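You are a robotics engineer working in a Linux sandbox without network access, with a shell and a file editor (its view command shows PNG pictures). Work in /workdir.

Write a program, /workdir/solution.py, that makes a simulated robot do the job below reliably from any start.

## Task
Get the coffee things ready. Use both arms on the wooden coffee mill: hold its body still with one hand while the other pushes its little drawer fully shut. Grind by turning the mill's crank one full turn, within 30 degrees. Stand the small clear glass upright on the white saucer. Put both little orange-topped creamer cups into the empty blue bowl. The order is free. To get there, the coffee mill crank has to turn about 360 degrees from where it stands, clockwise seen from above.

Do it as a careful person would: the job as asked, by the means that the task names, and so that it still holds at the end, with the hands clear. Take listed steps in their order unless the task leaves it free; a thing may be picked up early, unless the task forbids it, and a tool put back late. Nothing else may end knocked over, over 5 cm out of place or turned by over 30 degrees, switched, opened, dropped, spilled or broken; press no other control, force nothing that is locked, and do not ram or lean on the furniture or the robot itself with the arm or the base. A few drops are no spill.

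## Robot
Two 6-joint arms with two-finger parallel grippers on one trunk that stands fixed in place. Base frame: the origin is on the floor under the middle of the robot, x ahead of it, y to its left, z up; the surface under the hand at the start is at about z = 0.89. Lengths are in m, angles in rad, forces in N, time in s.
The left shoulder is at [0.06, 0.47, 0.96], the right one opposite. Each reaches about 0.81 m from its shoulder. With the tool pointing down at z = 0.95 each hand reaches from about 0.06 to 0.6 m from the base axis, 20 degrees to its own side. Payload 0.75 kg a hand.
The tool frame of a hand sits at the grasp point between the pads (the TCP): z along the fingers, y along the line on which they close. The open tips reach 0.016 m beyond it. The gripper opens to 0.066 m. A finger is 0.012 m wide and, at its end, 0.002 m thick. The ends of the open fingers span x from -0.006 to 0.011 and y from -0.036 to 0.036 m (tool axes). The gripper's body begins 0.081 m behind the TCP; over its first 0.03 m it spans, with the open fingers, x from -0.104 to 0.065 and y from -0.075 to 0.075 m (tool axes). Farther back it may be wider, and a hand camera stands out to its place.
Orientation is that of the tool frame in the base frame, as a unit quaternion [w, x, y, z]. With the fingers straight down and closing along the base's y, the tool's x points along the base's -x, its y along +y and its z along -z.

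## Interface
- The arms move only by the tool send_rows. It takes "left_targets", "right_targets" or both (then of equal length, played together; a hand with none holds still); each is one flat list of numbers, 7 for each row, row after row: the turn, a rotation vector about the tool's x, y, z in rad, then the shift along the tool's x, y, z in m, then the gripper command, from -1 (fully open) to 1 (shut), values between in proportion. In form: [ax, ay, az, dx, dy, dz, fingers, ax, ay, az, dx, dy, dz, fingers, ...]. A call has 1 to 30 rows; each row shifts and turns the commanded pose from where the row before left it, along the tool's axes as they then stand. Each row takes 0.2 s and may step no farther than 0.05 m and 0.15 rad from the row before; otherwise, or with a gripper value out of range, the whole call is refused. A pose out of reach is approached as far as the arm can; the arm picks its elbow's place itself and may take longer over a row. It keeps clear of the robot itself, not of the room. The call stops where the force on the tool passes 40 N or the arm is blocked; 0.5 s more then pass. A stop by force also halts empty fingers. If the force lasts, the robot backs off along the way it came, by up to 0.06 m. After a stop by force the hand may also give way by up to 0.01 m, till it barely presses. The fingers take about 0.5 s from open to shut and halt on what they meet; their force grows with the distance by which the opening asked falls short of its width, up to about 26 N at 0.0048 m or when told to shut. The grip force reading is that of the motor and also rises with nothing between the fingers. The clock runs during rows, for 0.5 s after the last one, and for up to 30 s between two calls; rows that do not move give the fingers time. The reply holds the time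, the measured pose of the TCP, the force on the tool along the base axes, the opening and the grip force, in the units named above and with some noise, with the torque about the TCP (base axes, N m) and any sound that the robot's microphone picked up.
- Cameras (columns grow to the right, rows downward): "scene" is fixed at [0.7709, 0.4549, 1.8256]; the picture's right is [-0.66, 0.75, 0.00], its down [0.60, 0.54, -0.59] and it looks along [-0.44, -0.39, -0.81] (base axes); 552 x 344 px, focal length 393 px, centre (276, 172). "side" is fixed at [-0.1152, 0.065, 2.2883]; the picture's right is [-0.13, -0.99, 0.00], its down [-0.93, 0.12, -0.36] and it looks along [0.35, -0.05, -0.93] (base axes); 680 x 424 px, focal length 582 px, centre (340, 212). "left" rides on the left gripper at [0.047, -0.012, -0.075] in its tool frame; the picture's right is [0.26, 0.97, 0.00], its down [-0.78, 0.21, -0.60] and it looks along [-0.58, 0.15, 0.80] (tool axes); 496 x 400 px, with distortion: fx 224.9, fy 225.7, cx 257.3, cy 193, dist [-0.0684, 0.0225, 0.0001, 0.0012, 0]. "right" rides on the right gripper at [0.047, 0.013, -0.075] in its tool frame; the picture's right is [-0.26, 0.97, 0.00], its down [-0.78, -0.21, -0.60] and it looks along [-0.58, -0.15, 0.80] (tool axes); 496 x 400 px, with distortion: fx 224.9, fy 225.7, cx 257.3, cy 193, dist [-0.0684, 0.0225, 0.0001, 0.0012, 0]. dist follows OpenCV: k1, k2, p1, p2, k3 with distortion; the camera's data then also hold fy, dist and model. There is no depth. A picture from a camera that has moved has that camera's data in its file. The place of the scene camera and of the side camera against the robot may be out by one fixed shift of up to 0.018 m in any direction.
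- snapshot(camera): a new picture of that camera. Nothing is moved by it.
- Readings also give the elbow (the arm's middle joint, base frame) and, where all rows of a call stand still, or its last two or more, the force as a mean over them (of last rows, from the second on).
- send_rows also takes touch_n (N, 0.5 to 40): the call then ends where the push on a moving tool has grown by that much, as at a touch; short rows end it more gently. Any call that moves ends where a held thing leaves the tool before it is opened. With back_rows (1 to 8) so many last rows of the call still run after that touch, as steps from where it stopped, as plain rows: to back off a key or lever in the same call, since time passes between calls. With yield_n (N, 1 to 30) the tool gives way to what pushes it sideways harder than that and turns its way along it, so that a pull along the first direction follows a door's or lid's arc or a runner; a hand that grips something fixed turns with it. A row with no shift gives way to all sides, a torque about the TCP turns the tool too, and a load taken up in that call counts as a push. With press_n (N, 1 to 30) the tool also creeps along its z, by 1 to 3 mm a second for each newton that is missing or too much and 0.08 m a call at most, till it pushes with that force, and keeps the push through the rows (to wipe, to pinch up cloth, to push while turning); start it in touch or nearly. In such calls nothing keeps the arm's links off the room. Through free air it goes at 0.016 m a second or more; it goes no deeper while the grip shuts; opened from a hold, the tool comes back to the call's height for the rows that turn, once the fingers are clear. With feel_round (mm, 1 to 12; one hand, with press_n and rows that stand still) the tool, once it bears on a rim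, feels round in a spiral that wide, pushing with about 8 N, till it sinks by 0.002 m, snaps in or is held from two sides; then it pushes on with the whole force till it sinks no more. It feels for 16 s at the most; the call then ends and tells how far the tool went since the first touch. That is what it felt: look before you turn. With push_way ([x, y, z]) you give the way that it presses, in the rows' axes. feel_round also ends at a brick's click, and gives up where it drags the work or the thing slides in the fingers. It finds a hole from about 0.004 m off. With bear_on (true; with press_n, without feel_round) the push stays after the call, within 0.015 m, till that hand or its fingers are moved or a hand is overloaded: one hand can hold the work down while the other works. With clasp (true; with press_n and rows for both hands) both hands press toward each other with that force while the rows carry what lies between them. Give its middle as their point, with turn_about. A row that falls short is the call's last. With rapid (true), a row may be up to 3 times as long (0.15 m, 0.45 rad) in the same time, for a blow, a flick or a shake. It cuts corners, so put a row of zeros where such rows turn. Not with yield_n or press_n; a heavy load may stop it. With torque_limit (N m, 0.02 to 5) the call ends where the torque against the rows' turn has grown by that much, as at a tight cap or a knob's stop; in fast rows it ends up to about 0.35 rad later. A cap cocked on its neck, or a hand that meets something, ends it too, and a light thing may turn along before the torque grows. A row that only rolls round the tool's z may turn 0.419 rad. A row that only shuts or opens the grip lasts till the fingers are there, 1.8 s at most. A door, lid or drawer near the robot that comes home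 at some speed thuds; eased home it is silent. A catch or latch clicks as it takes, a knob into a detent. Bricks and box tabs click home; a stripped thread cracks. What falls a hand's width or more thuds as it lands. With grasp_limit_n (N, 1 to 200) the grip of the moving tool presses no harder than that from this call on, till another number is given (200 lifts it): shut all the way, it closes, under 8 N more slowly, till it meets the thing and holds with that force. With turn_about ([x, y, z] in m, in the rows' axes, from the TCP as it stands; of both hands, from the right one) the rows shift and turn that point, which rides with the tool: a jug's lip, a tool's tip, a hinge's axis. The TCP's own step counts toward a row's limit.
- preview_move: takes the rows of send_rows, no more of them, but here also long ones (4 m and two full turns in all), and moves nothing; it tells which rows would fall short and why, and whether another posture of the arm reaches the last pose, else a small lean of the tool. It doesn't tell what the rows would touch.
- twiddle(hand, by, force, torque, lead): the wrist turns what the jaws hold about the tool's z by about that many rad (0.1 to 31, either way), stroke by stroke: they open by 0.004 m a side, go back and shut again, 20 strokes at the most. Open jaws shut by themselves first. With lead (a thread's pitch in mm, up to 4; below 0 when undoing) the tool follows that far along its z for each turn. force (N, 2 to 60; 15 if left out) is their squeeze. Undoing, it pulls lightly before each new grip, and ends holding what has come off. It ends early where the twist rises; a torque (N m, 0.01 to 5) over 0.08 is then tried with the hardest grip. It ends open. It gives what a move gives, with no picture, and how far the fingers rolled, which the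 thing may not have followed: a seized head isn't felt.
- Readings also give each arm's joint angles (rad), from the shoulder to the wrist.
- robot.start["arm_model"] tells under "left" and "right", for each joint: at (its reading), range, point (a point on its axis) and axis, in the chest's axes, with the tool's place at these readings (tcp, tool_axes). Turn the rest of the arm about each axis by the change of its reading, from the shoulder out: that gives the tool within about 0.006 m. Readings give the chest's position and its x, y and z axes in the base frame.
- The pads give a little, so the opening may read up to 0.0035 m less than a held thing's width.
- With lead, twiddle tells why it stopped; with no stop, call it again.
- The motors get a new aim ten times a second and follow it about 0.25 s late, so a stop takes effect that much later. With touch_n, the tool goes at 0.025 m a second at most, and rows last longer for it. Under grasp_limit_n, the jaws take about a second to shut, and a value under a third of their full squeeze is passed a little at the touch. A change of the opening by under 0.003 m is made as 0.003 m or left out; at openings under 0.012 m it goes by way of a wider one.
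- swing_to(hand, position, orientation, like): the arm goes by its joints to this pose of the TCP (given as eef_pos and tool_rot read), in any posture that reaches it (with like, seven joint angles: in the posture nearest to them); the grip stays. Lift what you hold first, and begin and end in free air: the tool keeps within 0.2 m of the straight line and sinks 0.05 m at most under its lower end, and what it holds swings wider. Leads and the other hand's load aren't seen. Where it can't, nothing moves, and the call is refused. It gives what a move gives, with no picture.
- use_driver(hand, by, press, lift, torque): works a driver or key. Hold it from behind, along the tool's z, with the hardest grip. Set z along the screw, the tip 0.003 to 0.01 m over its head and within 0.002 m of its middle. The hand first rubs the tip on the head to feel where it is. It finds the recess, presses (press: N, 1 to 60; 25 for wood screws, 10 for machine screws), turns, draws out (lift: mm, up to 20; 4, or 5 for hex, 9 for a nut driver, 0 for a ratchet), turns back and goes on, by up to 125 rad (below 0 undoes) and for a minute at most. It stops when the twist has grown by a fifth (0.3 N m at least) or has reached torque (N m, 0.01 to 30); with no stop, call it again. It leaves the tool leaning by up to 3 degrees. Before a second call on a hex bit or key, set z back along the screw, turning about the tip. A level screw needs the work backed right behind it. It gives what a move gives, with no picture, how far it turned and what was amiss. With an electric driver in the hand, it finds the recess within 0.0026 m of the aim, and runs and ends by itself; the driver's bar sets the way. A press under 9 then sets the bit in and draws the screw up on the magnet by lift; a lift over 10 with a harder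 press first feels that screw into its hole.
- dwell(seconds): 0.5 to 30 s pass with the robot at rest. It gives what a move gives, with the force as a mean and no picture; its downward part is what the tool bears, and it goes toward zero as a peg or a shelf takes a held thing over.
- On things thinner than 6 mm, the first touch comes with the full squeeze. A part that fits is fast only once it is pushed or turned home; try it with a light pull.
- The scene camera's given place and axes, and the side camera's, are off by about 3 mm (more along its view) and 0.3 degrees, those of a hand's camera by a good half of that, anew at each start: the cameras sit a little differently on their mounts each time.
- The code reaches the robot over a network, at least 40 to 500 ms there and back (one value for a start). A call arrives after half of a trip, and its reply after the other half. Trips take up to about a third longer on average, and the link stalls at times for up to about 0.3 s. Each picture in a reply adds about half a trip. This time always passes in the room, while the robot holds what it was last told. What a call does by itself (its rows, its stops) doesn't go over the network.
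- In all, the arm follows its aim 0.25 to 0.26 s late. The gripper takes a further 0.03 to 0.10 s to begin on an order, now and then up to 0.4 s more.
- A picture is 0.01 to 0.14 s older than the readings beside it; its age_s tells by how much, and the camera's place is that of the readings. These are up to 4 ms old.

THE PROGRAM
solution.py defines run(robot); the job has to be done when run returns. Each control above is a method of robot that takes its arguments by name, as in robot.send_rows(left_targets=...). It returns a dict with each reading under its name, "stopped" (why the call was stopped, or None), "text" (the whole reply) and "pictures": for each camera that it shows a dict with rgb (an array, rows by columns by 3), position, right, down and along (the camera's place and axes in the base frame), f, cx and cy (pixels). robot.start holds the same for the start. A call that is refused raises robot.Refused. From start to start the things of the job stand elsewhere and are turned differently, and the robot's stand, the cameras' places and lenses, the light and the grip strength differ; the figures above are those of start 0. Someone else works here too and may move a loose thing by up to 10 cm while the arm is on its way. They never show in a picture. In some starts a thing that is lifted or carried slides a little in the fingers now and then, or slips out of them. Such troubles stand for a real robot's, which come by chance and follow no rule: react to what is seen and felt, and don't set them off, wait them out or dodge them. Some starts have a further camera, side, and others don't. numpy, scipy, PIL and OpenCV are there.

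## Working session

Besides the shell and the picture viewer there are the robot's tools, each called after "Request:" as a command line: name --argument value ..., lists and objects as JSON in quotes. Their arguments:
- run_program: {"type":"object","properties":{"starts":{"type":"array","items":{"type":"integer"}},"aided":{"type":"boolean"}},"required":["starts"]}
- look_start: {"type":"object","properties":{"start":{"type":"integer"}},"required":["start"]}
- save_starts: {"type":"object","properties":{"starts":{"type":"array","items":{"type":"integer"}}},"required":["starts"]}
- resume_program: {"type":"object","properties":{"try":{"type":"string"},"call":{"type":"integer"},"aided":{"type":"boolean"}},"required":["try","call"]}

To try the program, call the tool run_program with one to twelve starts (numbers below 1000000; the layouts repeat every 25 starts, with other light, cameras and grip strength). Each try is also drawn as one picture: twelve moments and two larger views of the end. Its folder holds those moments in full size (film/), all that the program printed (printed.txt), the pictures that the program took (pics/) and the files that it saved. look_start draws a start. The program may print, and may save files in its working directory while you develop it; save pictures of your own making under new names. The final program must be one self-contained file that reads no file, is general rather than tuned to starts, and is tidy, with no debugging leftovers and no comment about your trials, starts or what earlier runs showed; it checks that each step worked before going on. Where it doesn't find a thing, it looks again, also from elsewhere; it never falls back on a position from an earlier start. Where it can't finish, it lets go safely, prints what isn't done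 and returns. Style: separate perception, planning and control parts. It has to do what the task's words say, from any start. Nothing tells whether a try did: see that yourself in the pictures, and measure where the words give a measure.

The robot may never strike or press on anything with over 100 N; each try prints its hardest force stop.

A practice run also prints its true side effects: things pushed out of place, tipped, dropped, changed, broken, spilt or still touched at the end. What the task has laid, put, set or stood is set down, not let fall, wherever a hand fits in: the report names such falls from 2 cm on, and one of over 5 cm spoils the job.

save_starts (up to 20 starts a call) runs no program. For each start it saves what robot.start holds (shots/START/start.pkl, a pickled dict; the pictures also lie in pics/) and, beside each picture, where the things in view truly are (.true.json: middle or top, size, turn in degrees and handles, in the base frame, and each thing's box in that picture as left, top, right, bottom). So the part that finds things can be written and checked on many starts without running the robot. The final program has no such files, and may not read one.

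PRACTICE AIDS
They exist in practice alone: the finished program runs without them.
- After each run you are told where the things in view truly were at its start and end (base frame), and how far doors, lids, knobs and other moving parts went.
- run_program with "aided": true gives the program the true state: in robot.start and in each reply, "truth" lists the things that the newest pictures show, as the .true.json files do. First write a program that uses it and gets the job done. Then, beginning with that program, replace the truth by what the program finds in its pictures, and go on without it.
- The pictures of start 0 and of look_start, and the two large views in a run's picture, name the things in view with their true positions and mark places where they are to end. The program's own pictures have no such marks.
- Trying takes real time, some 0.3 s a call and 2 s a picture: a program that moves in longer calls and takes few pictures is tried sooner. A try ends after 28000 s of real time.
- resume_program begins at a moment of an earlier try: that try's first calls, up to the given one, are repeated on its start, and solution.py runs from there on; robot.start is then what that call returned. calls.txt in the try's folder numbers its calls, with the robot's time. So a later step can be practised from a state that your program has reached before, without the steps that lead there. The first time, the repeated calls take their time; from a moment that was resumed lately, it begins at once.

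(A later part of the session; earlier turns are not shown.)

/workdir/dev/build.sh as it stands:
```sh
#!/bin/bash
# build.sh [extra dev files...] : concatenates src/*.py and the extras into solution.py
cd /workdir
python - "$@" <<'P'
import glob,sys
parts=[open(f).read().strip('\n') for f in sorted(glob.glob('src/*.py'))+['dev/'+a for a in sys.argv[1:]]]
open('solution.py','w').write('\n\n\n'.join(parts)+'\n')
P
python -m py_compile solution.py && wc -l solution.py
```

```bash
cd /workdir; for s in 32 36 41 34 48 47; do echo == $s; grep -E "plan|tcp" runs/021_start$s/trace.txt | tail -9 | cut -c9-130 | sed -n '1p;5,9p'; done; grep -E "plan|tcp" runs/021_start36/trace.txt | head -12 | cut -c1-130
```

```text
== 32
    plan tilt 53->58 [-36.  31.  93.] [-24.  20.  65.]
    w48 tcp [-41, -4, 77] aim [-40, -7, 79] [([-41, -2, 69], 6), ([13, -5, 27], 0)] bowl 0
    w48 tcp [-37, -4, 67] aim [-36, -7, 68] [([-37, -3, 59], 6), ([13, -5, 27], 0)] bowl 0
    w48 tcp [-31, -4, 57] aim [-29, -7, 58] [([-31, -3, 49], 6), ([15, -4, 28], 4)] bowl 0
    w56 tcp [-28, -4, 59] aim [-29, -6, 58] [([-29, -2, 39], 19), ([16, -3, 28], 4)] bowl 0
    w56 tcp [-55, -6, 117] aim [-54, -4, 125] [([-29, -3, 39], 19), ([15, -3, 28], 4)] bowl 0
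== 36
    plan tilt 53->58 [-43.  20.  93.] [-28.  13.  65.]
    w46 tcp [-45, -5, 91] aim [-46, -7, 96] [([14, -2, 27], 0), ([-39, -3, 74], 3)] bowl 0
    w46 tcp [-40, -5, 78] aim [-40, -6, 82] [([14, -2, 27], 0), ([-34, -3, 60], 3)] bowl 0
    w46 tcp [-34, -5, 72] aim [-35, -5, 72] [([17, -2, 29], 5), ([-28, -3, 55], 3)] bowl 0
    w56 tcp [-32, -5, 72] aim [-33, -5, 72] [([17, -3, 29], 6), ([-28, -1, 40], 21)] bowl 0
    w56 tcp [-56, -4, 129] aim [-57, -5, 139] [([17, -3, 29], 6), ([-28, -1, 40], 21)] bowl 0
== 41
    plan tilt 45->45 [-38.  25.  93.] [-23.  15.  62.]
    w46 tcp [-39, 0, 76] aim [-38, 5, 74] [([14, -3, 27], 0), ([-39, -2, 70], 3)] bowl 0
    w46 tcp [-31, 0, 66] aim [-32, 4, 63] [([15, -2, 27], 0), ([-31, -2, 60], 3)] bowl 0
    w46 tcp [-27, 0, 57] aim [-27, 3, 52] [([18, -2, 29], 7), ([-26, -2, 51], 3)] bowl 0
    w56 tcp [-25, 0, 58] aim [-26, 4, 52] [([17, -3, 29], 7), ([-28, 2, 38], 22)] bowl 0
    w56 tcp [-46, -2, 128] aim [-46, 0, 129] [([17, -3, 29], 6), ([-28, 2, 38], 21)] bowl 0
== 34
    plan tilt 45->45 [-40.  22.  93.] [-24.  13.  62.]
    w47 tcp [-35, -3, 81] aim [-35, -2, 79] [([9, 2, 27], 0), ([-35, -2, 68], 2)] bowl 0
    w47 tcp [-31, 1, 70] aim [-31, 2, 68] [([14, 3, 27], 0), ([-32, 2, 57], 2)] bowl 0
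    w47 tcp [-24, 1, 60] aim [-25, 1, 57] [([19, 2, 31], 14), ([-25, 1, 46], 2)] bowl 0
    w56 tcp [-23, 1, 60] aim [-25, 1, 57] [([19, 3, 31], 14), ([-24, 4, 36], 9)] bowl 0
    w56 tcp [-43, 2, 128] aim [-44, 1, 132] [([19, 3, 31], 14), ([-24, 4, 36], 9)] bowl 0
== 48
    plan tilt 45->50 [-45.  16.  93.] [-29.  11.  65.]
    w48 tcp [-38, 22, 74] aim [-38, 23, 73] [([17, 0, 31], 15), ([-36, 1, 70], 8)] bowl 0
    w48 tcp [-34, 22, 64] aim [-34, 22, 61] [([21, -2, 33], 25), ([-32, 0, 59], 8)] bowl 0
    w48 tcp [-29, 22, 53] aim [-29, 21, 50] [([15, 1, 27], 79), ([-27, 0, 49], 7)] bowl 0
    w56 tcp [-26, 22, 54] aim [-28, 21, 50] [([15, 0, 28], 78), ([-26, 1, 40], 5)] bowl 0
    w56 tcp [-50, 23, 118] aim [-49, 22, 123] [([15, 0, 28], 78), ([-26, 1, 40], 5)] bowl 0
== 47
    plan tilt 45->55 [-46.  19.  92.] [-33.  13.  67.]
    w45 tcp [-40, -3, 81] aim [-38, -4, 77] [([14, -1, 27], 0), ([-44, -1, 72], 10)] bowl 0
    w45 tcp [-36, -3, 71] aim [-35, -4, 68] [([14, -1, 27], 0), ([-40, 0, 62], 10)] bowl 0
    w45 tcp [-32, -3, 64] aim [-30, -4, 60] [([14, -1, 27], 0), ([-35, -1, 55], 10)] bowl 0
    w56 tcp [-30, -4, 64] aim [-29, -4, 60] [([18, -1, 28], 5), ([-28, 2, 37], 22)] bowl 0
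    w56 tcp [-55, -4, 130] aim [-54, -4, 131] [([18, -1, 28], 5), ([-28, 2, 37], 22)] bowl 0
  36 #8    plan tilt 45->60 [ 7. -3. 92.] [ 7. -3. 61.]
  36 #8    hover tcp [-49, 6, 110] aim [-48, 3, 109] [([-39, 7, 91], 14)] bowl 0
  39 #8    w48 tcp [4, -1, 112] aim [3, -3, 109] [([13, 1, 93], 15)] bowl 0
  41 #8    w48 tcp [2, -4, 87] aim [2, -4, 87] [([11, -3, 69], 14)] bowl 0
  43 #8    w48 tcp [3, -5, 101] aim [2, -6, 92] [([12, -3, 83], 15)] bowl 0
  46 #8    w48 tcp [3, -4, 70] aim [3, -4, 75] [([11, -2, 48], 14)] bowl 0
  47 #8    w48 tcp [5, -3, 77] aim [3, -2, 79] [([14, -1, 57], 15)] bowl 0
  49 #8    w48 tcp [3, -4, 64] aim [2, -2, 66] [([12, -3, 45], 15)] bowl 2
  51 #8    w56 tcp [4, -3, 64] aim [3, -2, 66] [([14, -2, 28], 2)] bowl 2
  54 #8    w56 tcp [-21, -2, 119] aim [-23, -3, 129] [([14, -1, 27], 0)] bowl 0
  92 #15    plan tilt 53->58 [-43.  20.  93.] [-28.  13.  65.]
  92 #15    hover tcp [-47, 6, 105] aim [-48, 3, 109] [([14, -1, 27], 0), ([-41, 7, 89], 3)] bowl 0
```

```bash
cd /workdir; dev/build.sh hook.py trace.py
```

```text
1881 solution.py
```

Request:
run_program --starts '[14,15,18,19,21,24,41,47]' --aided true

```text
start 14: the program ran to its end; ended at 448 s after 303 calls; force stops 0; side effects: none; picture: runs/022_start14/film.png
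truly, at the start (base frame, m): hand coffee mill middle [0.49, 0.0, 0.981], turned -150.0 degrees; coffee mill drawer middle [0.456, 0.059, 0.924], slid to 0.06 (shut 0.0, open 0.08); coffee mill crank middle [0.44, -0.029, 1.103], turned to -0.0 degrees (shut 0.0, open 360.0); small glass middle [0.437, -0.313, 0.935], turned 94.0 degrees; saucer middle [0.556, -0.283, 0.902], turned 3.0 degrees; creamer cup middle [0.403, 0.166, 0.911], turned -73.0 degrees; cereal bowl middle [0.562, 0.23, 0.92], turned 40.0 degrees; creamer cup middle [0.336, 0.315, 0.911], turned -123.0 degrees; basting brush middle [0.565, -0.486, 0.897], turned 90.0 degrees; oil dish middle [0.565, -0.66, 0.908], turned 90.0 degrees
truly, at the end (base frame, m): hand coffee mill middle [0.487, -0.002, 0.981], turned -151.0 degrees; coffee mill drawer middle [0.483, 0.005, 0.924], slid to 0.0 (shut 0.0, open 0.08); coffee mill crank middle [0.438, -0.03, 1.103], turned to 358.7 degrees (shut 0.0, open 360.0); small glass middle [0.556, -0.281, 0.94], turned 91.0 degrees; saucer middle [0.556, -0.283, 0.902], turned 3.0 degrees; creamer cup middle [0.528, 0.246, 0.949], turned -94.0 degrees; cereal bowl middle [0.562, 0.232, 0.92], turned 44.0 degrees; creamer cup middle [0.576, 0.228, 0.917], turned -140.0 degrees; basting brush middle [0.565, -0.486, 0.897], turned 90.0 degrees; oil dish middle [0.565, -0.66, 0.908], turned 90.0 degrees
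truly, parts that move: coffee mill drawer slides from 0 (shut) to 80 (open) mm: 60 at the start, -0 to 60 on the way, 0 at the end; coffee mill crank turns from 0 (shut) to 360 (open) degrees: -0 at the start, -0.7 to 358.7 on the way, 358.7 at the end; thermometer button slides from 0 (shut) to 4 (open) mm: -0 at the start, -0 to -0 on the way, -0 at the end; kitchen scale tare button slides from 0 (shut) to 2 (open) mm: -0 at the start, -0 to -0 on the way, -0 at the end; churn paddle turns from 0 (shut) to 360 (open) degrees: -0 at the start, -0 to -0 on the way, -0 at the end
20 Setback: the creamer cup is no longer in front of the hand
239 Setback: the crank's knob is not in front of the hand
261 Setback: the crank's knob is not in front of the hand
283 Setback: the crank's knob is not in front of the hand

start 15: the program ran to its end; ended at 367 s after 232 calls; force stops 0; side effects: none; picture: runs/022_start15/film.png
truly, at the start (base frame, m): hand coffee mill middle [0.5, 0.059, 0.981], turned -150.0 degrees; coffee mill drawer middle [0.466, 0.118, 0.924], slid to 0.06 (shut 0.0, open 0.08); coffee mill crank middle [0.45, 0.03, 1.103], turned to -0.0 degrees (shut 0.0, open 360.0); small glass middle [0.462, -0.314, 0.935], turned -39.0 degrees; saucer middle [0.55, -0.16, 0.902], turned 8.0 degrees; creamer cup middle [0.531, 0.278, 0.911], turned 112.0 degrees; cereal bowl middle [0.66, 0.318, 0.92], turned 173.0 degrees; creamer cup middle [0.416, 0.265, 0.911], turned 19.0 degrees; basting brush middle [0.615, -0.586, 0.897], turned 90.0 degrees
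truly, at the end (base frame, m): hand coffee mill middle [0.505, 0.061, 0.981], turned -148.0 degrees; coffee mill drawer middle [0.501, 0.068, 0.924], slid to 0.0 (shut 0.0, open 0.08); coffee mill crank middle [0.459, 0.028, 1.103], turned to 355.4 degrees (shut 0.0, open 360.0); small glass middle [0.553, -0.167, 0.94], turned -16.0 degrees; saucer middle [0.55, -0.16, 0.902], turned 8.0 degrees; creamer cup middle [0.677, 0.315, 0.919], turned 118.0 degrees; cereal bowl middle [0.66, 0.318, 0.92], turned 172.0 degrees; creamer cup middle [0.633, 0.321, 0.927], turned 41.0 degrees; basting brush middle [0.615, -0.586, 0.897], turned 90.0 degrees
truly, parts that move: coffee mill drawer slides from 0 (shut) to 80 (open) mm: 60 at the start, -0 to 60 on the way, 0 at the end; coffee mill crank turns from 0 (shut) to 360 (open) degrees: -0 at the start, -1.1 to 355.4 on the way, 355.4 at the end; thermometer button slides from 0 (shut) to 4 (open) mm: -0 at the start, -0 to -0 on the way, -0 at the end; kitchen scale tare button slides from 0 (shut) to 2 (open) mm: -0 at the start, -0 to -0 on the way, -0 at the end

start 18: the program ran to its end; ended at 320 s after 228 calls; force stops 0; side effects: none; picture: runs/022_start18/film.png
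truly, at the start (base frame, m): hand coffee mill middle [0.5, -0.052, 0.981], turned -150.0 degrees; coffee mill drawer middle [0.466, 0.007, 0.924], slid to 0.06 (shut 0.0, open 0.08); coffee mill crank middle [0.45, -0.081, 1.103], turned to -0.0 degrees (shut 0.0, open 360.0); small glass middle [0.401, -0.305, 0.935], turned 0.0 degrees; saucer middle [0.568, -0.271, 0.902], turned -83.0 degrees; creamer cup middle [0.482, 0.134, 0.911], turned -82.0 degrees; cereal bowl middle [0.647, 0.201, 0.92], turned -84.0 degrees; creamer cup middle [0.403, 0.154, 0.911], turned 139.0 degrees
truly, at the end (base frame, m): hand coffee mill middle [0.501, -0.054, 0.981], turned -150.0 degrees; coffee mill drawer middle [0.498, -0.047, 0.924], slid to 0.0 (shut 0.0, open 0.08); coffee mill crank middle [0.455, -0.088, 1.103], turned to 353.8 degrees (shut 0.0, open 360.0); small glass middle [0.565, -0.271, 0.94], turned -4.0 degrees; saucer middle [0.568, -0.271, 0.902], turned -83.0 degrees; creamer cup middle [0.664, 0.188, 0.921], turned -52.0 degrees; cereal bowl middle [0.647, 0.201, 0.92], turned -84.0 degrees; creamer cup middle [0.626, 0.208, 0.926], turned 153.0 degrees
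truly, parts that move: coffee mill drawer slides from 0 (shut) to 80 (open) mm: 60 at the start, -0 to 60 on the way, 0 at the end; coffee mill crank turns from 0 (shut) to 360 (open) degrees: -0 at the start, -0.1 to 353.8 on the way, 353.8 at the end; thermometer button slides from 0 (shut) to 4 (open) mm: -0 at the start, -0 to -0 on the way, -0 at the end; kitchen scale tare button slides from 0 (shut) to 2 (open) mm: -0 at the start, -0 to -0 on the way, -0 at the end

start 19: the program ran to its end; ended at 352 s after 238 calls; force stops 0; side effects: none; picture: runs/022_start19/film.png
truly, at the start (base frame, m): hand coffee mill middle [0.5, 0.018, 0.981], turned -150.0 degrees; coffee mill drawer middle [0.466, 0.077, 0.924], slid to 0.06 (shut 0.0, open 0.08); coffee mill crank middle [0.45, -0.011, 1.103], turned to -0.0 degrees (shut 0.0, open 360.0); small glass middle [0.476, -0.272, 0.935], turned 160.0 degrees; saucer middle [0.6, -0.182, 0.902], turned -90.0 degrees; creamer cup middle [0.554, 0.4, 0.911], turned 60.0 degrees; cereal bowl middle [0.622, 0.245, 0.92], turned -140.0 degrees; creamer cup middle [0.443, 0.394, 0.911], turned -166.0 degrees; basting brush middle [0.615, -0.536, 0.897], turned 90.0 degrees
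truly, at the end (base frame, m): hand coffee mill middle [0.5, 0.018, 0.981], turned -150.0 degrees; coffee mill drawer middle [0.496, 0.025, 0.924], slid to 0.0 (shut 0.0, open 0.08); coffee mill crank middle [0.451, -0.012, 1.103], turned to 358.3 degrees (shut 0.0, open 360.0); small glass middle [0.6, -0.182, 0.94], turned 164.0 degrees; saucer middle [0.6, -0.182, 0.902], turned -90.0 degrees; creamer cup middle [0.634, 0.243, 0.917], turned 48.0 degrees; cereal bowl middle [0.622, 0.246, 0.92], turned -138.0 degrees; creamer cup middle [0.587, 0.26, 0.95], turned -161.0 degrees; basting brush middle [0.615, -0.536, 0.897], turned 90.0 degrees
truly, parts that move: coffee mill drawer slides from 0 (shut) to 80 (open) mm: 60 at the start, -0 to 60 on the way, 0 at the end; coffee mill crank turns from 0 (shut) to 360 (open) degrees: -0 at the start, -0.1 to 358.3 on the way, 358.3 at the end; thermometer button slides from 0 (shut) to 4 (open) mm: -0 at the start, -0 to -0 on the way, -0 at the end; kitchen scale tare button slides from 0 (shut) to 2 (open) mm: -0 at the start, -0 to -0 on the way, -0 at the end

start 21: the program ran to its end; ended at 380 s after 239 calls; force stops 0; side effects: none; picture: runs/022_start21/film.png
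truly, at the start (base frame, m): hand coffee mill middle [0.5, -0.027, 0.981], turned -150.0 degrees; coffee mill drawer middle [0.466, 0.032, 0.924], slid to 0.06 (shut 0.0, open 0.08); coffee mill crank middle [0.45, -0.056, 1.103], turned to -0.0 degrees (shut 0.0, open 360.0); small glass middle [0.421, -0.307, 0.935], turned -162.0 degrees; saucer middle [0.566, -0.232, 0.902], turned 87.0 degrees; creamer cup middle [0.55, 0.34, 0.911], turned -108.0 degrees; cereal bowl middle [0.64, 0.183, 0.92], turned -144.0 degrees; creamer cup middle [0.419, 0.29, 0.911], turned 65.0 degrees; basting brush middle [0.615, -0.586, 0.897], turned 90.0 degrees
truly, at the end (base frame, m): hand coffee mill middle [0.498, -0.029, 0.981], turned -151.0 degrees; coffee mill drawer middle [0.494, -0.022, 0.924], slid to 0.0 (shut 0.0, open 0.08); coffee mill crank middle [0.446, -0.053, 1.103], turned to 364.5 degrees (shut 0.0, open 360.0); small glass middle [0.565, -0.231, 0.94], turned -163.0 degrees; saucer middle [0.566, -0.232, 0.902], turned 86.0 degrees; creamer cup middle [0.655, 0.17, 0.921], turned -117.0 degrees; cereal bowl middle [0.64, 0.183, 0.92], turned -144.0 degrees; creamer cup middle [0.622, 0.196, 0.927], turned 45.0 degrees; basting brush middle [0.615, -0.586, 0.897], turned 90.0 degrees
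truly, parts that move: coffee mill drawer slides from 0 (shut) to 80 (open) mm: 60 at the start, -0 to 60 on the way, 0 at the end; coffee mill crank turns from 0 (shut) to 360 (open) degrees: -0 at the start, -0.5 to 364.5 on the way, 364.5 at the end; thermometer button slides from 0 (shut) to 4 (open) mm: -0 at the start, -0 to -0 on the way, -0 at the end; kitchen scale tare button slides from 0 (shut) to 2 (open) mm: -0 at the start, -0 to -0 on the way, -0 at the end

start 24: the program ran to its end; ended at 457 s after 244 calls; force stops 0; side effects: none; picture: runs/022_start24/film.png
truly, at the start (base frame, m): hand coffee mill middle [0.45, 0.006, 0.981], turned -150.0 degrees; coffee mill drawer middle [0.416, 0.065, 0.924], slid to 0.06 (shut 0.0, open 0.08); coffee mill crank middle [0.4, -0.023, 1.103], turned to -0.0 degrees (shut 0.0, open 360.0); small glass middle [0.44, -0.372, 0.935], turned -84.0 degrees; saucer middle [0.483, -0.2, 0.902], turned 127.0 degrees; creamer cup middle [0.283, 0.367, 0.911], turned 134.0 degrees; cereal bowl middle [0.665, 0.097, 0.92], turned 65.0 degrees; creamer cup middle [0.38, 0.281, 0.911], turned 179.0 degrees; basting brush middle [0.565, -0.536, 0.897], turned 90.0 degrees; oil dish middle [0.565, -0.71, 0.908], turned 90.0 degrees
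truly, at the end (base frame, m): hand coffee mill middle [0.451, 0.005, 0.981], turned -150.0 degrees; coffee mill drawer middle [0.447, 0.012, 0.924], slid to 0.0 (shut 0.0, open 0.08); coffee mill crank middle [0.4, -0.021, 1.103], turned to 362.4 degrees (shut 0.0, open 360.0); small glass middle [0.477, -0.197, 0.94], turned -116.0 degrees; saucer middle [0.483, -0.2, 0.902], turned 127.0 degrees; creamer cup middle [0.679, 0.09, 0.919], turned 169.0 degrees; cereal bowl middle [0.663, 0.099, 0.92], turned 62.0 degrees; creamer cup middle [0.642, 0.111, 0.926], turned -150.0 degrees; basting brush middle [0.565, -0.536, 0.897], turned 90.0 degrees; oil dish middle [0.565, -0.71, 0.908], turned 90.0 degrees
truly, parts that move: coffee mill drawer slides from 0 (shut) to 80 (open) mm: 60 at the start, -0 to 60 on the way, 0 at the end; coffee mill crank turns from 0 (shut) to 360 (open) degrees: -0 at the start, -0 to 362.4 on the way, 362.4 at the end; thermometer button slides from 0 (shut) to 4 (open) mm: -0 at the start, -0 to -0 on the way, -0 at the end; kitchen scale tare button slides from 0 (shut) to 2 (open) mm: -0 at the start, -0 to -0 on the way, -0 at the end
401 Setback: the glass is no longer in front of the hand

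start 41: the program ran to its end; ended at 394 s after 273 calls; force stops 0; side effects: none; picture: runs/022_start41/film.png
truly, at the start (base frame, m): hand coffee mill middle [0.412, -0.05, 0.981], turned -150.0 degrees; coffee mill drawer middle [0.378, 0.009, 0.924], slid to 0.06 (shut 0.0, open 0.08); coffee mill crank middle [0.362, -0.079, 1.103], turned to -0.0 degrees (shut 0.0, open 360.0); small glass middle [0.313, -0.211, 0.935], turned -31.0 degrees; saucer middle [0.469, -0.274, 0.902], turned -114.0 degrees; creamer cup middle [0.386, 0.137, 0.911], turned 110.0 degrees; cereal bowl middle [0.66, 0.068, 0.92], turned -44.0 degrees; creamer cup middle [0.29, 0.141, 0.911], turned 70.0 degrees; basting brush middle [0.565, -0.536, 0.897], turned 90.0 degrees; oil dish middle [0.565, -0.71, 0.908], turned 90.0 degrees
truly, at the end (base frame, m): hand coffee mill middle [0.412, -0.05, 0.981], turned -150.0 degrees; coffee mill drawer middle [0.378, 0.009, 0.924], slid to 0.06 (shut 0.0, open 0.08); coffee mill crank middle [0.371, -0.089, 1.103], turned to 346.6 degrees (shut 0.0, open 360.0); small glass middle [0.463, -0.272, 0.94], turned -47.0 degrees; saucer middle [0.469, -0.274, 0.902], turned -114.0 degrees; creamer cup middle [0.671, 0.055, 0.919], turned 125.0 degrees; cereal bowl middle [0.658, 0.068, 0.92], turned -47.0 degrees; creamer cup middle [0.637, 0.082, 0.928], turned 118.0 degrees; basting brush middle [0.565, -0.536, 0.897], turned 90.0 degrees; oil dish middle [0.565, -0.71, 0.908], turned 90.0 degrees
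truly, parts that move: coffee mill drawer slides from 0 (shut) to 80 (open) mm: 60 at the start, 60 to 60 on the way, 60 at the end; coffee mill crank turns from 0 (shut) to 360 (open) degrees: -0 at the start, -0 to 346.6 on the way, 346.6 at the end; thermometer button slides from 0 (shut) to 4 (open) mm: -0 at the start, -0 to -0 on the way, -0 at the end; kitchen scale tare button slides from 0 (shut) to 2 (open) mm: -0 at the start, -0 to -0 on the way, -0 at the end
108 Setback: the coffee mill is no longer in front of the hand
124 Setback: the coffee mill is no longer in front of the hand
140 Setback: the coffee mill is no longer in front of the hand
156 Setback: the coffee mill is no longer in front of the hand
172 Setback: the coffee mill is no longer in front of the hand
187 Setback: the coffee mill is no longer in front of the hand
187 Not done: the mill's drawer is not shut
228    !! stopped 153 stopped in row 4 (right hand): the held thing left the tool; the commanded pose is now the measured one
232 Setback: the right hand was stopped: stopped in row 4 (right hand): the held thing left the tool; the commanded pose is now the measured one
251    !! stopped 171 stopped in row 12 (right hand): the held thing left the tool; the commanded pose is now the measured one
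255 Setback: the right hand was stopped: stopped in row 12 (right hand): the held thing left the tool; the commanded pose is now the measured one

start 47: the program ran to its end; ended at 393 s after 238 calls; force stops 0; side effects: none; picture: runs/022_start47/film.png
truly, at the start (base frame, m): hand coffee mill middle [0.532, 0.05, 0.981], turned -150.0 degrees; coffee mill drawer middle [0.498, 0.109, 0.924], slid to 0.06 (shut 0.0, open 0.08); coffee mill crank middle [0.482, 0.021, 1.103], turned to -0.0 degrees (shut 0.0, open 360.0); small glass middle [0.396, -0.156, 0.935], turned -156.0 degrees; saucer middle [0.599, -0.157, 0.902], turned -106.0 degrees; creamer cup middle [0.407, 0.413, 0.911], turned 66.0 degrees; cereal bowl middle [0.748, 0.189, 0.92], turned -28.0 degrees; creamer cup middle [0.305, 0.367, 0.911], turned 85.0 degrees; coffee mill hopper middle [0.532, 0.05, 1.011], turned 90.0 degrees; basting brush middle [0.565, -0.436, 0.897], turned 90.0 degrees; oil dish middle [0.565, -0.61, 0.908], turned 90.0 degrees
truly, at the end (base frame, m): hand coffee mill middle [0.533, 0.05, 0.981], turned -150.0 degrees; coffee mill drawer middle [0.529, 0.057, 0.924], slid to 0.0 (shut 0.0, open 0.08); coffee mill crank middle [0.484, 0.019, 1.103], turned to 357.4 degrees (shut 0.0, open 360.0); small glass middle [0.595, -0.164, 0.94], turned -156.0 degrees; saucer middle [0.599, -0.157, 0.902], turned -106.0 degrees; creamer cup middle [0.762, 0.181, 0.918], turned 96.0 degrees; cereal bowl middle [0.747, 0.189, 0.92], turned -29.0 degrees; creamer cup middle [0.722, 0.202, 0.928], turned 126.0 degrees; basting brush middle [0.565, -0.436, 0.897], turned 90.0 degrees; oil dish middle [0.565, -0.61, 0.908], turned 90.0 degrees
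truly, parts that move: coffee mill drawer slides from 0 (shut) to 80 (open) mm: 60 at the start, -0 to 60 on the way, 0 at the end; coffee mill crank turns from 0 (shut) to 360 (open) degrees: -0 at the start, -0.8 to 357.4 on the way, 357.4 at the end; kitchen scale tare button slides from 0 (shut) to 2 (open) mm: -0 at the start, -0 to -0 on the way, -0 at the end; thermometer button slides from 0 (shut) to 4 (open) mm: -0 at the start, -0 to -0 on the way, -0 at the end; butter churn lid turns from 0 (shut) to 100 (open) degrees: -0 at the start, -0 to -0 on the way, -0 at the end; churn paddle turns from 0 (shut) to 360 (open) degrees: -0 at the start, -0 to -0 on the way, -0 at the end
```

```bash
cd /workdir; sed -n 1,200p runs/022_start41/trace.txt | cut -c1-140 | tail -n +18; echo; grep -n -B3 -A3 Setback runs/022_start14/trace.txt | cut -c1-140 | tail -30
```

```text
  76 #15 blue bowl [[0, -1, -7]]
  87 #16 blue bowl [[-2, -3, -10]]
  91 #18 inbowl 0.68 [[-17, 15], [13, -15]]
  91 #18 inbowl 0.82 [[-21, 13], [15, -17]]
  91 #18 inbowl 1.00 [[-23, 15], [17, -13]]
  94 #19 glass [[-1, -3, 4]]
  97 #20 mill None
 100 #21 mill ([4, 5, 7], 'yaw 120 dr 59.2/60.0')
 103 #22 mill ([-3, 5, 3], 'yaw 121 dr 59.2/60.0')
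 105 #23 crank 351/-0
 108 #24 mill None
 108 #24 Setback: the coffee mill is no longer in front of the hand
 115 #25 mill ([0, 0, 4], 'yaw 122 dr 54.7/60.0')
 118 #26 mill ([-4, 5, 4], 'yaw 122 dr 54.7/60.0')
 120 #27 crank 351/-0
 124 #28 mill None
 124 #28 Setback: the coffee mill is no longer in front of the hand
 131 #29 mill ([2, 8, 10], 'yaw 122 dr 59.7/60.0')
 134 #30 mill ([-4, 6, 3], 'yaw 121 dr 59.7/60.0')
 136 #31 crank 350/-0
 140 #32 mill None
 140 #32 Setback: the coffee mill is no longer in front of the hand
 146 #33 mill ([2, 8, 10], 'yaw 122 dr 59.7/60.0')
 150 #34 mill ([-4, 6, 3], 'yaw 122 dr 59.7/60.0')
 152 #35 crank 350/-0
 156 #36 mill None
 156 #36 Setback: the coffee mill is no longer in front of the hand
 162 #37 mill ([2, 8, 10], 'yaw 122 dr 59.6/60.0')
 166 #38 mill ([-3, 6, 3], 'yaw 122 dr 59.6/60.0')
 168 #39 crank 351/-0
 172 #40 mill None
 172 #40 Setback: the coffee mill is no longer in front of the hand
 178 #41 mill ([2, 8, 10], 'yaw 122 dr 59.7/60.0')
 182 #42 mill ([-4, 5, 3], 'yaw 122 dr 59.7/60.0')
 184 #43 crank 350/-0
 187 #44 mill None
 187 #44 Setback: the coffee mill is no longer in front of the hand
 187 #44 Not done: the mill's drawer is not shut
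 192 #45 mill ([-4, 6, 3], 'yaw 122 dr 59.7/60.0')
 194 #46 crank 350/-0
 197 #47 knob ([-3, 0, -7], 'cr 351/-0')
 206 #47 shut right 0.0244 tilt 34 z 226
 214 #48 knob ([5, 2, 10], 'cr 55/53')
 218 #49 knob ([6, -13, -10], 'cr 46/53')
 226 #49 shut right 0.0237 tilt 44 z 223
 228 #49    !! stopped 153 stopped in row 4 (right hand): the held thing left the tool; the commanded pose is now the measured one
 232 #49 Setback: the right hand was stopped: stopped in row 4 (right hand): the held thing left the tool; the commanded pose is now the mea
 234 #50 mill ([-2, 2, 0], 'yaw 121 dr 59.7/60.0')
 236 #51 crank 72/71
 240 #52 knob ([3, -10, -6], 'cr 68/71')
 248 #52 shut right 0.0229 tilt 45 z 223
 251 #52    !! stopped 171 stopped in row 12 (right hand): the held thing left the tool; the commanded pose is now the measured one
 255 #52 Setback: the right hand was stopped: stopped in row 12 (right hand): the held thing left the tool; the commanded pose is now the me
 257 #53 mill ([-2, 2, 0], 'yaw 121 dr 59.7/60.0')
 259 #54 crank 113/108
 263 #55 knob ([-8, -4, -12], 'cr 107/108')
 271 #55 shut right 0.0244 tilt 55 z 221
 280 #56 knob ([12, -3, 10], 'cr 169/174')
 282 #57 knob ([1, -8, 0], 'cr 175/174')
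 291 #57 shut right 0.0252 tilt 50 z 233
 299 #58 knob ([-4, 0, 15], 'cr 234/237')
 304 #59 knob ([-2, -12, -4], 'cr 242/237')
 312 #59 shut right 0.0241 tilt 40 z 224
 321 #60 knob ([14, 3, 15], 'cr 293/291')
 324 #61 knob ([4, -7, -2], 'cr 290/291')
 333 #61 shut right 0.0241 tilt 30 z 227
 341 #62 knob ([16, -7, 10], 'cr 334/336')
 343 #63 knob ([-2, -5, 4], 'cr 333/336')
 349 #63 shut right 0.0252 tilt 30 z 235
 355 #64 knob ([2, -5, 10], 'cr 344/347')
 358 #65 mill ([-3, 6, 3], 'yaw 121 dr 59.7/60.0')
 360 #66 crank 337/347
 363 #67 saucer [[-6, -3, -2]]
 363 #67 glass []
 365 #68 glass [[-1, -3, 4]]
 368 #69 ahead glass [-8, 1, 5]
 370 #70 ahead glass [-8, 6, 6]
 376 #70 shut right 0.0518 tilt 38 z 68
 380 #71 saucer [[-11, 7, 0]]
 386 #71 press True 8 lag 5
 392 #72 saucer [[-5, -2, -2]]
 392 #72 glass [[8, 7, 4]]

5-  13 #5 creamer cup [[-4, -9, 1]]
6-  15 #6 ahead creamer cup [-4, -2, 3]
7-  17 #7 ahead creamer cup False
8:  20 #7 Setback: the creamer cup is no longer in front of the hand
9-  22 #8 blue bowl [[-3, 0, -2]]
10-  25 #10 inbowl 0.87 []
11-  25 #10 inbowl 0.79 []
--
51- 226 #39 shut left 0.0255 tilt 50 z 225
52- 235 #40 knob ([4, 1, 5], 'cr 148/151')
53- 239 #41 knob False
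54: 239 #41 Setback: the crank's knob is not in front of the hand
55- 245 #42 mill ([-1, -5, -11], 'yaw 122 dr -0.9/0.0')
56- 247 #43 crank 155/151
57- 256 #44 mill ([0, -1, 4], 'yaw 120 dr -0.9/0.0')
58- 261 #45 knob False
59: 261 #45 Setback: the crank's knob is not in front of the hand
60- 267 #46 mill ([-1, 0, -10], 'yaw 122 dr -0.9/0.0')
61- 269 #47 crank 158/151
62- 278 #48 mill ([0, -1, 4], 'yaw 120 dr -0.9/0.0')
63- 283 #49 knob False
64: 283 #49 Setback: the crank's knob is not in front of the hand
65- 290 #50 mill ([-1, 0, -10], 'yaw 122 dr -0.9/0.0')
66- 291 #51 crank 158/151
67- 300 #52 mill ([1, -2, 4], 'yaw 120 dr -0.9/0.0')
```

```bash
cd /workdir; head -30 runs/022_start14/trace.txt | cut -c1-140; head -24 runs/022_start19/trace.txt | cut -c1-140; cat dev/mv.py
```

```text
   7 #2 blue bowl [[-1, 1, 0]]
  10 #4 inbowl 0.88 []
  10 #4 inbowl 0.79 []
  10 #4 inbowl 0.99 []
  13 #5 creamer cup [[-4, -9, 1]]
  15 #6 ahead creamer cup [-4, -2, 3]
  17 #7 ahead creamer cup False
  20 #7 Setback: the creamer cup is no longer in front of the hand
  22 #8 blue bowl [[-3, 0, -2]]
  25 #10 inbowl 0.87 []
  25 #10 inbowl 0.79 []
  25 #10 inbowl 0.99 []
  28 #11 creamer cup [[-7, -10, 1]]
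  29 #12 creamer cup [[-9, -8, -1], [-4, -8, -1]]
  33 #13 ahead creamer cup [-12, 0, -4]
  34 #14 ahead creamer cup [-11, 1, -5]
  42 #14 shut left 0.046 tilt 22 z 27
  47 #15 blue bowl [[-1, 3, -1]]
  60 #16 blue bowl [[-3, 0, -2]]
  62 #18 inbowl 0.87 [[11, -5]]
  62 #18 inbowl 0.79 [[11, -3]]
  62 #18 inbowl 0.99 [[11, -5]]
  66 #19 creamer cup [[-8, -6, -2]]
  72 #20 ahead creamer cup [-7, 1, -1]
  73 #21 ahead creamer cup [-7, 2, -1]
  80 #21 shut left 0.0471 tilt 23 z 33
  85 #22 blue bowl [[-1, 3, -1]]
  97 #23 blue bowl [[-3, 1, -2]]
 100 #25 inbowl 0.87 [[11, -3], [-31, 19]]
 100 #25 inbowl 0.79 [[13, -3]]
   7 #2 blue bowl [[3, 1, -5]]
  10 #4 inbowl 0.85 []
  10 #4 inbowl 0.96 []
  10 #4 inbowl 0.92 []
  13 #5 creamer cup [[4, 2, -3]]
  16 #6 ahead creamer cup [0, 1, 0]
  17 #7 ahead creamer cup [-1, 0, -1]
  26 #7 shut left 0.0459 tilt 30 z 33
  30 #8 blue bowl [[1, 0, -4]]
  44 #9 blue bowl [[2, 1, -5]]
  47 #11 inbowl 0.87 [[11, -3]]
  47 #11 inbowl 0.96 [[11, -3]]
  47 #11 inbowl 0.92 [[13, -5]]
  49 #12 creamer cup [[4, 2, -4]]
  54 #13 ahead creamer cup [1, 1, -3]
  55 #14 ahead creamer cup [0, 1, -3]
  64 #14 shut left 0.0456 tilt 23 z 31
  69 #15 blue bowl [[1, 0, -4]]
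  82 #16 blue bowl [[2, 1, -5]]
  85 #18 inbowl 0.87 [[11, -3], [-37, 11]]
  85 #18 inbowl 0.96 [[5, -1], [-35, 5]]
  85 #18 inbowl 0.92 [[7, -1], [-37, 21]]
  88 #19 glass [[0, -4, -1]]
  94 #20 mill ([4, -5, -3], 'yaw 120 dr 59.9/60.0')
import sys,glob,pickle,numpy as np
np.set_printoptions(precision=3,suppress=True,linewidth=200)
M=pickle.load(open(glob.glob(f'/workdir/runs/{int(sys.argv[1]):03d}_*{sys.argv[4] if len(sys.argv)>4 else ""}')[0]+'/moves.pkl','rb'))
for m in M:
    if float(sys.argv[2])<=m['t']<=float(sys.argv[3]):
        print(m['side'][0],'%.0f'%m['t'],m['n'],m['pos']-[0,0,.89],'err',((m['pos']-m['aim'][0])*1e3).round().astype(int),'lead',((m['cmd']-m['aim'][0])*1e3).round().astype(int),'y%.0f/%.0f t%.0f/%.0f'%tuple(np.degrees([m['yaw'],m['aim'][1],m['tilt'],m['aim'][2]])),'s%.3f'%m['stretch'],'F%.0f'%np.linalg.norm(m['F']),'w%.3f'%m['w'],' '.join(m['extra'])[:150])
```

```bash
cd /workdir/dev; python mv.py 22 84 98 start14; python mv.py 22 68 82 start19; python rp.py 3 1.1 22_41:24,28,20 22_14:41,45,49
```

```text
l 85 12 [0.517 0.25  0.111] err [-1  0  2] lead [ 2 -1  3] y-25/-26 t23/22 s0.486 F20 w0.046 
l 87 1 [0.519 0.253 0.11 ] err [-1  0  1] lead [ 2 -1  3] y-25/-25 t22/22 s0.487 F20 w0.046 
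l 88 3 [0.52  0.254 0.094] err [-1  1  2] lead [-2  1 -4] y-26/-25 t22/22 s0.480 F10 w0.046 
l 89 2 [0.526 0.252 0.085] err [0 2 4] lead [ 2 -1  3] y-25/-25 t22/22 s0.482 F17 w0.046 
l 90 2 [0.531 0.249 0.074] err [1 3 4] lead [ 2 -1  3] y-25/-25 t22/22 s0.483 F16 w0.046 
l 91 2 [0.535 0.246 0.065] err [0 3 4] lead [ 2 -1  3] y-25/-25 t22/22 s0.484 F16 w0.046 
l 92 2 [0.541 0.243 0.061] err [ 2  2 10] lead [ 2 -1  3] y-25/-25 t23/22 s0.487 F20 w0.046 
l 93 1 [0.542 0.242 0.056] err [2 2 5] lead [ 2 -1  3] y-25/-25 t22/22 s0.487 F9 w0.056 
l 95 8 [0.531 0.247 0.132] err [ 0  0 -2] lead [ 0  0 21] y-25/-25 t22/22 s0.509 F10 w0.056 
l 96 3 [0.488 0.225 0.191] err [ 0  2 -2] lead [-2  1 19] y-25/-25 t20/20 s0.526 F10 w0.056 
l 97 1 [0.488 0.225 0.192] err [ 0  2 -1] lead [-2  1 19] y-25/-25 t20/20 s0.526 F9 w0.066 
l 69 14 [0.584 0.265 0.11 ] err [1 2 4] lead [ 2 -1  4] y-21/-22 t23/22 s0.534 F23 w0.046 
l 71 1 [0.581 0.263 0.109] err [0 1 3] lead [-3  1 16] y-22/-22 t22/22 s0.534 F18 w0.046 
l 72 3 [0.58  0.263 0.088] err [0 3 2] lead [-2  1 -3] y-22/-22 t22/22 s0.525 F9 w0.045 
l 73 2 [0.586 0.26  0.082] err [0 3 5] lead [ 2 -1  4] y-22/-22 t23/22 s0.527 F18 w0.045 
l 74 2 [0.592 0.257 0.07 ] err [0 2 5] lead [ 2 -1  4] y-22/-22 t23/22 s0.529 F19 w0.045 
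l 75 2 [0.597 0.255 0.059] err [0 1 3] lead [ 2 -1  4] y-22/-22 t23/22 s0.530 F19 w0.045 
l 76 2 [0.603 0.252 0.058] err [ 2 -1  9] lead [ 2 -1  4] y-22/-22 t23/22 s0.535 F20 w0.045 
l 78 1 [0.603 0.251 0.058] err [ 2 -1 10] lead [ 2 -1  4] y-22/-22 t23/22 s0.535 F7 w0.056 
l 80 8 [0.594 0.255 0.135] err [ 2 -1 -1] lead [-1  0 25] y-22/-22 t23/22 s0.558 F9 w0.056 
l 81 3 [0.552 0.255 0.191] err [ 1 -1 -2] lead [-3  1 22] y-41/-42 t20/20 s0.564 F8 w0.056 
22_41 24 [('locate_mill', False)] [('0.43 0.44', [-3.2, 2.0, -1.4], [-8.0, -11.0, -7.0])]
22_41 28 [('locate_mill', False)] [('0.35 0.46', [-2.2, 0.6, -0.5], [-5.0, -3.0, -7.0])]
22_41 20 [('locate_mill', False)] [('0.43 0.86', [1.2, 1.5, 0.1], [-4.0, 6.0, 3.0])]
22_14 41 [('locate_knob', False)] [('0.52 1.00', [0.0, 0.0, 0.0], [-3.0, -1.0, -1.0])]
22_14 45 [('locate_knob', False)] [('0.53 1.00', [0.0, 0.0, 0.0], [-11.0, -1.0, 1.0])]
22_14 49 [('locate_knob', False)] [('0.48 1.00', [0.0, 0.0, 0.0], [-11.0, -1.0, -1.0])]
```

View /workdir/dev/m.png

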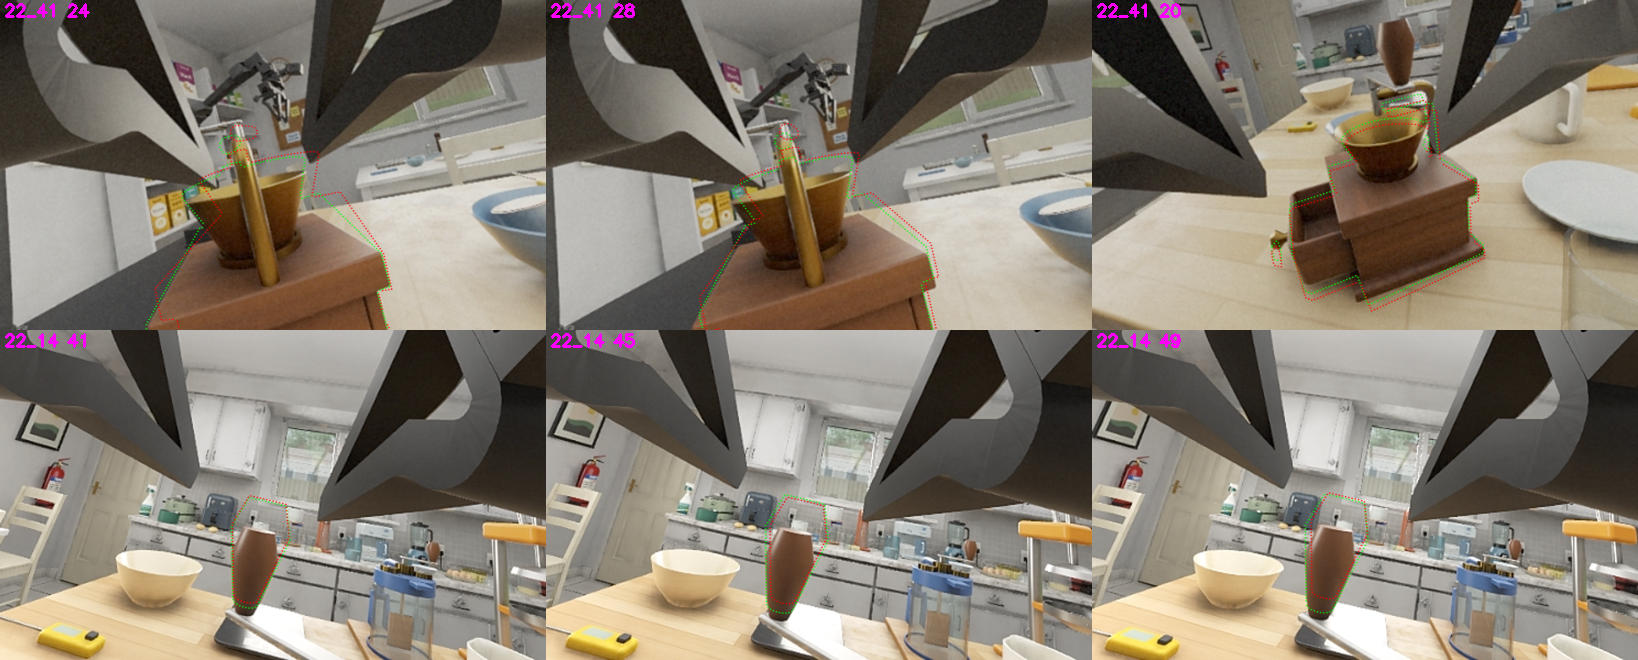

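```bash
cd /workdir/dev; python rp.py 2 1.7 22_41:24,20 >/dev/null
```

```text
(no output)
```

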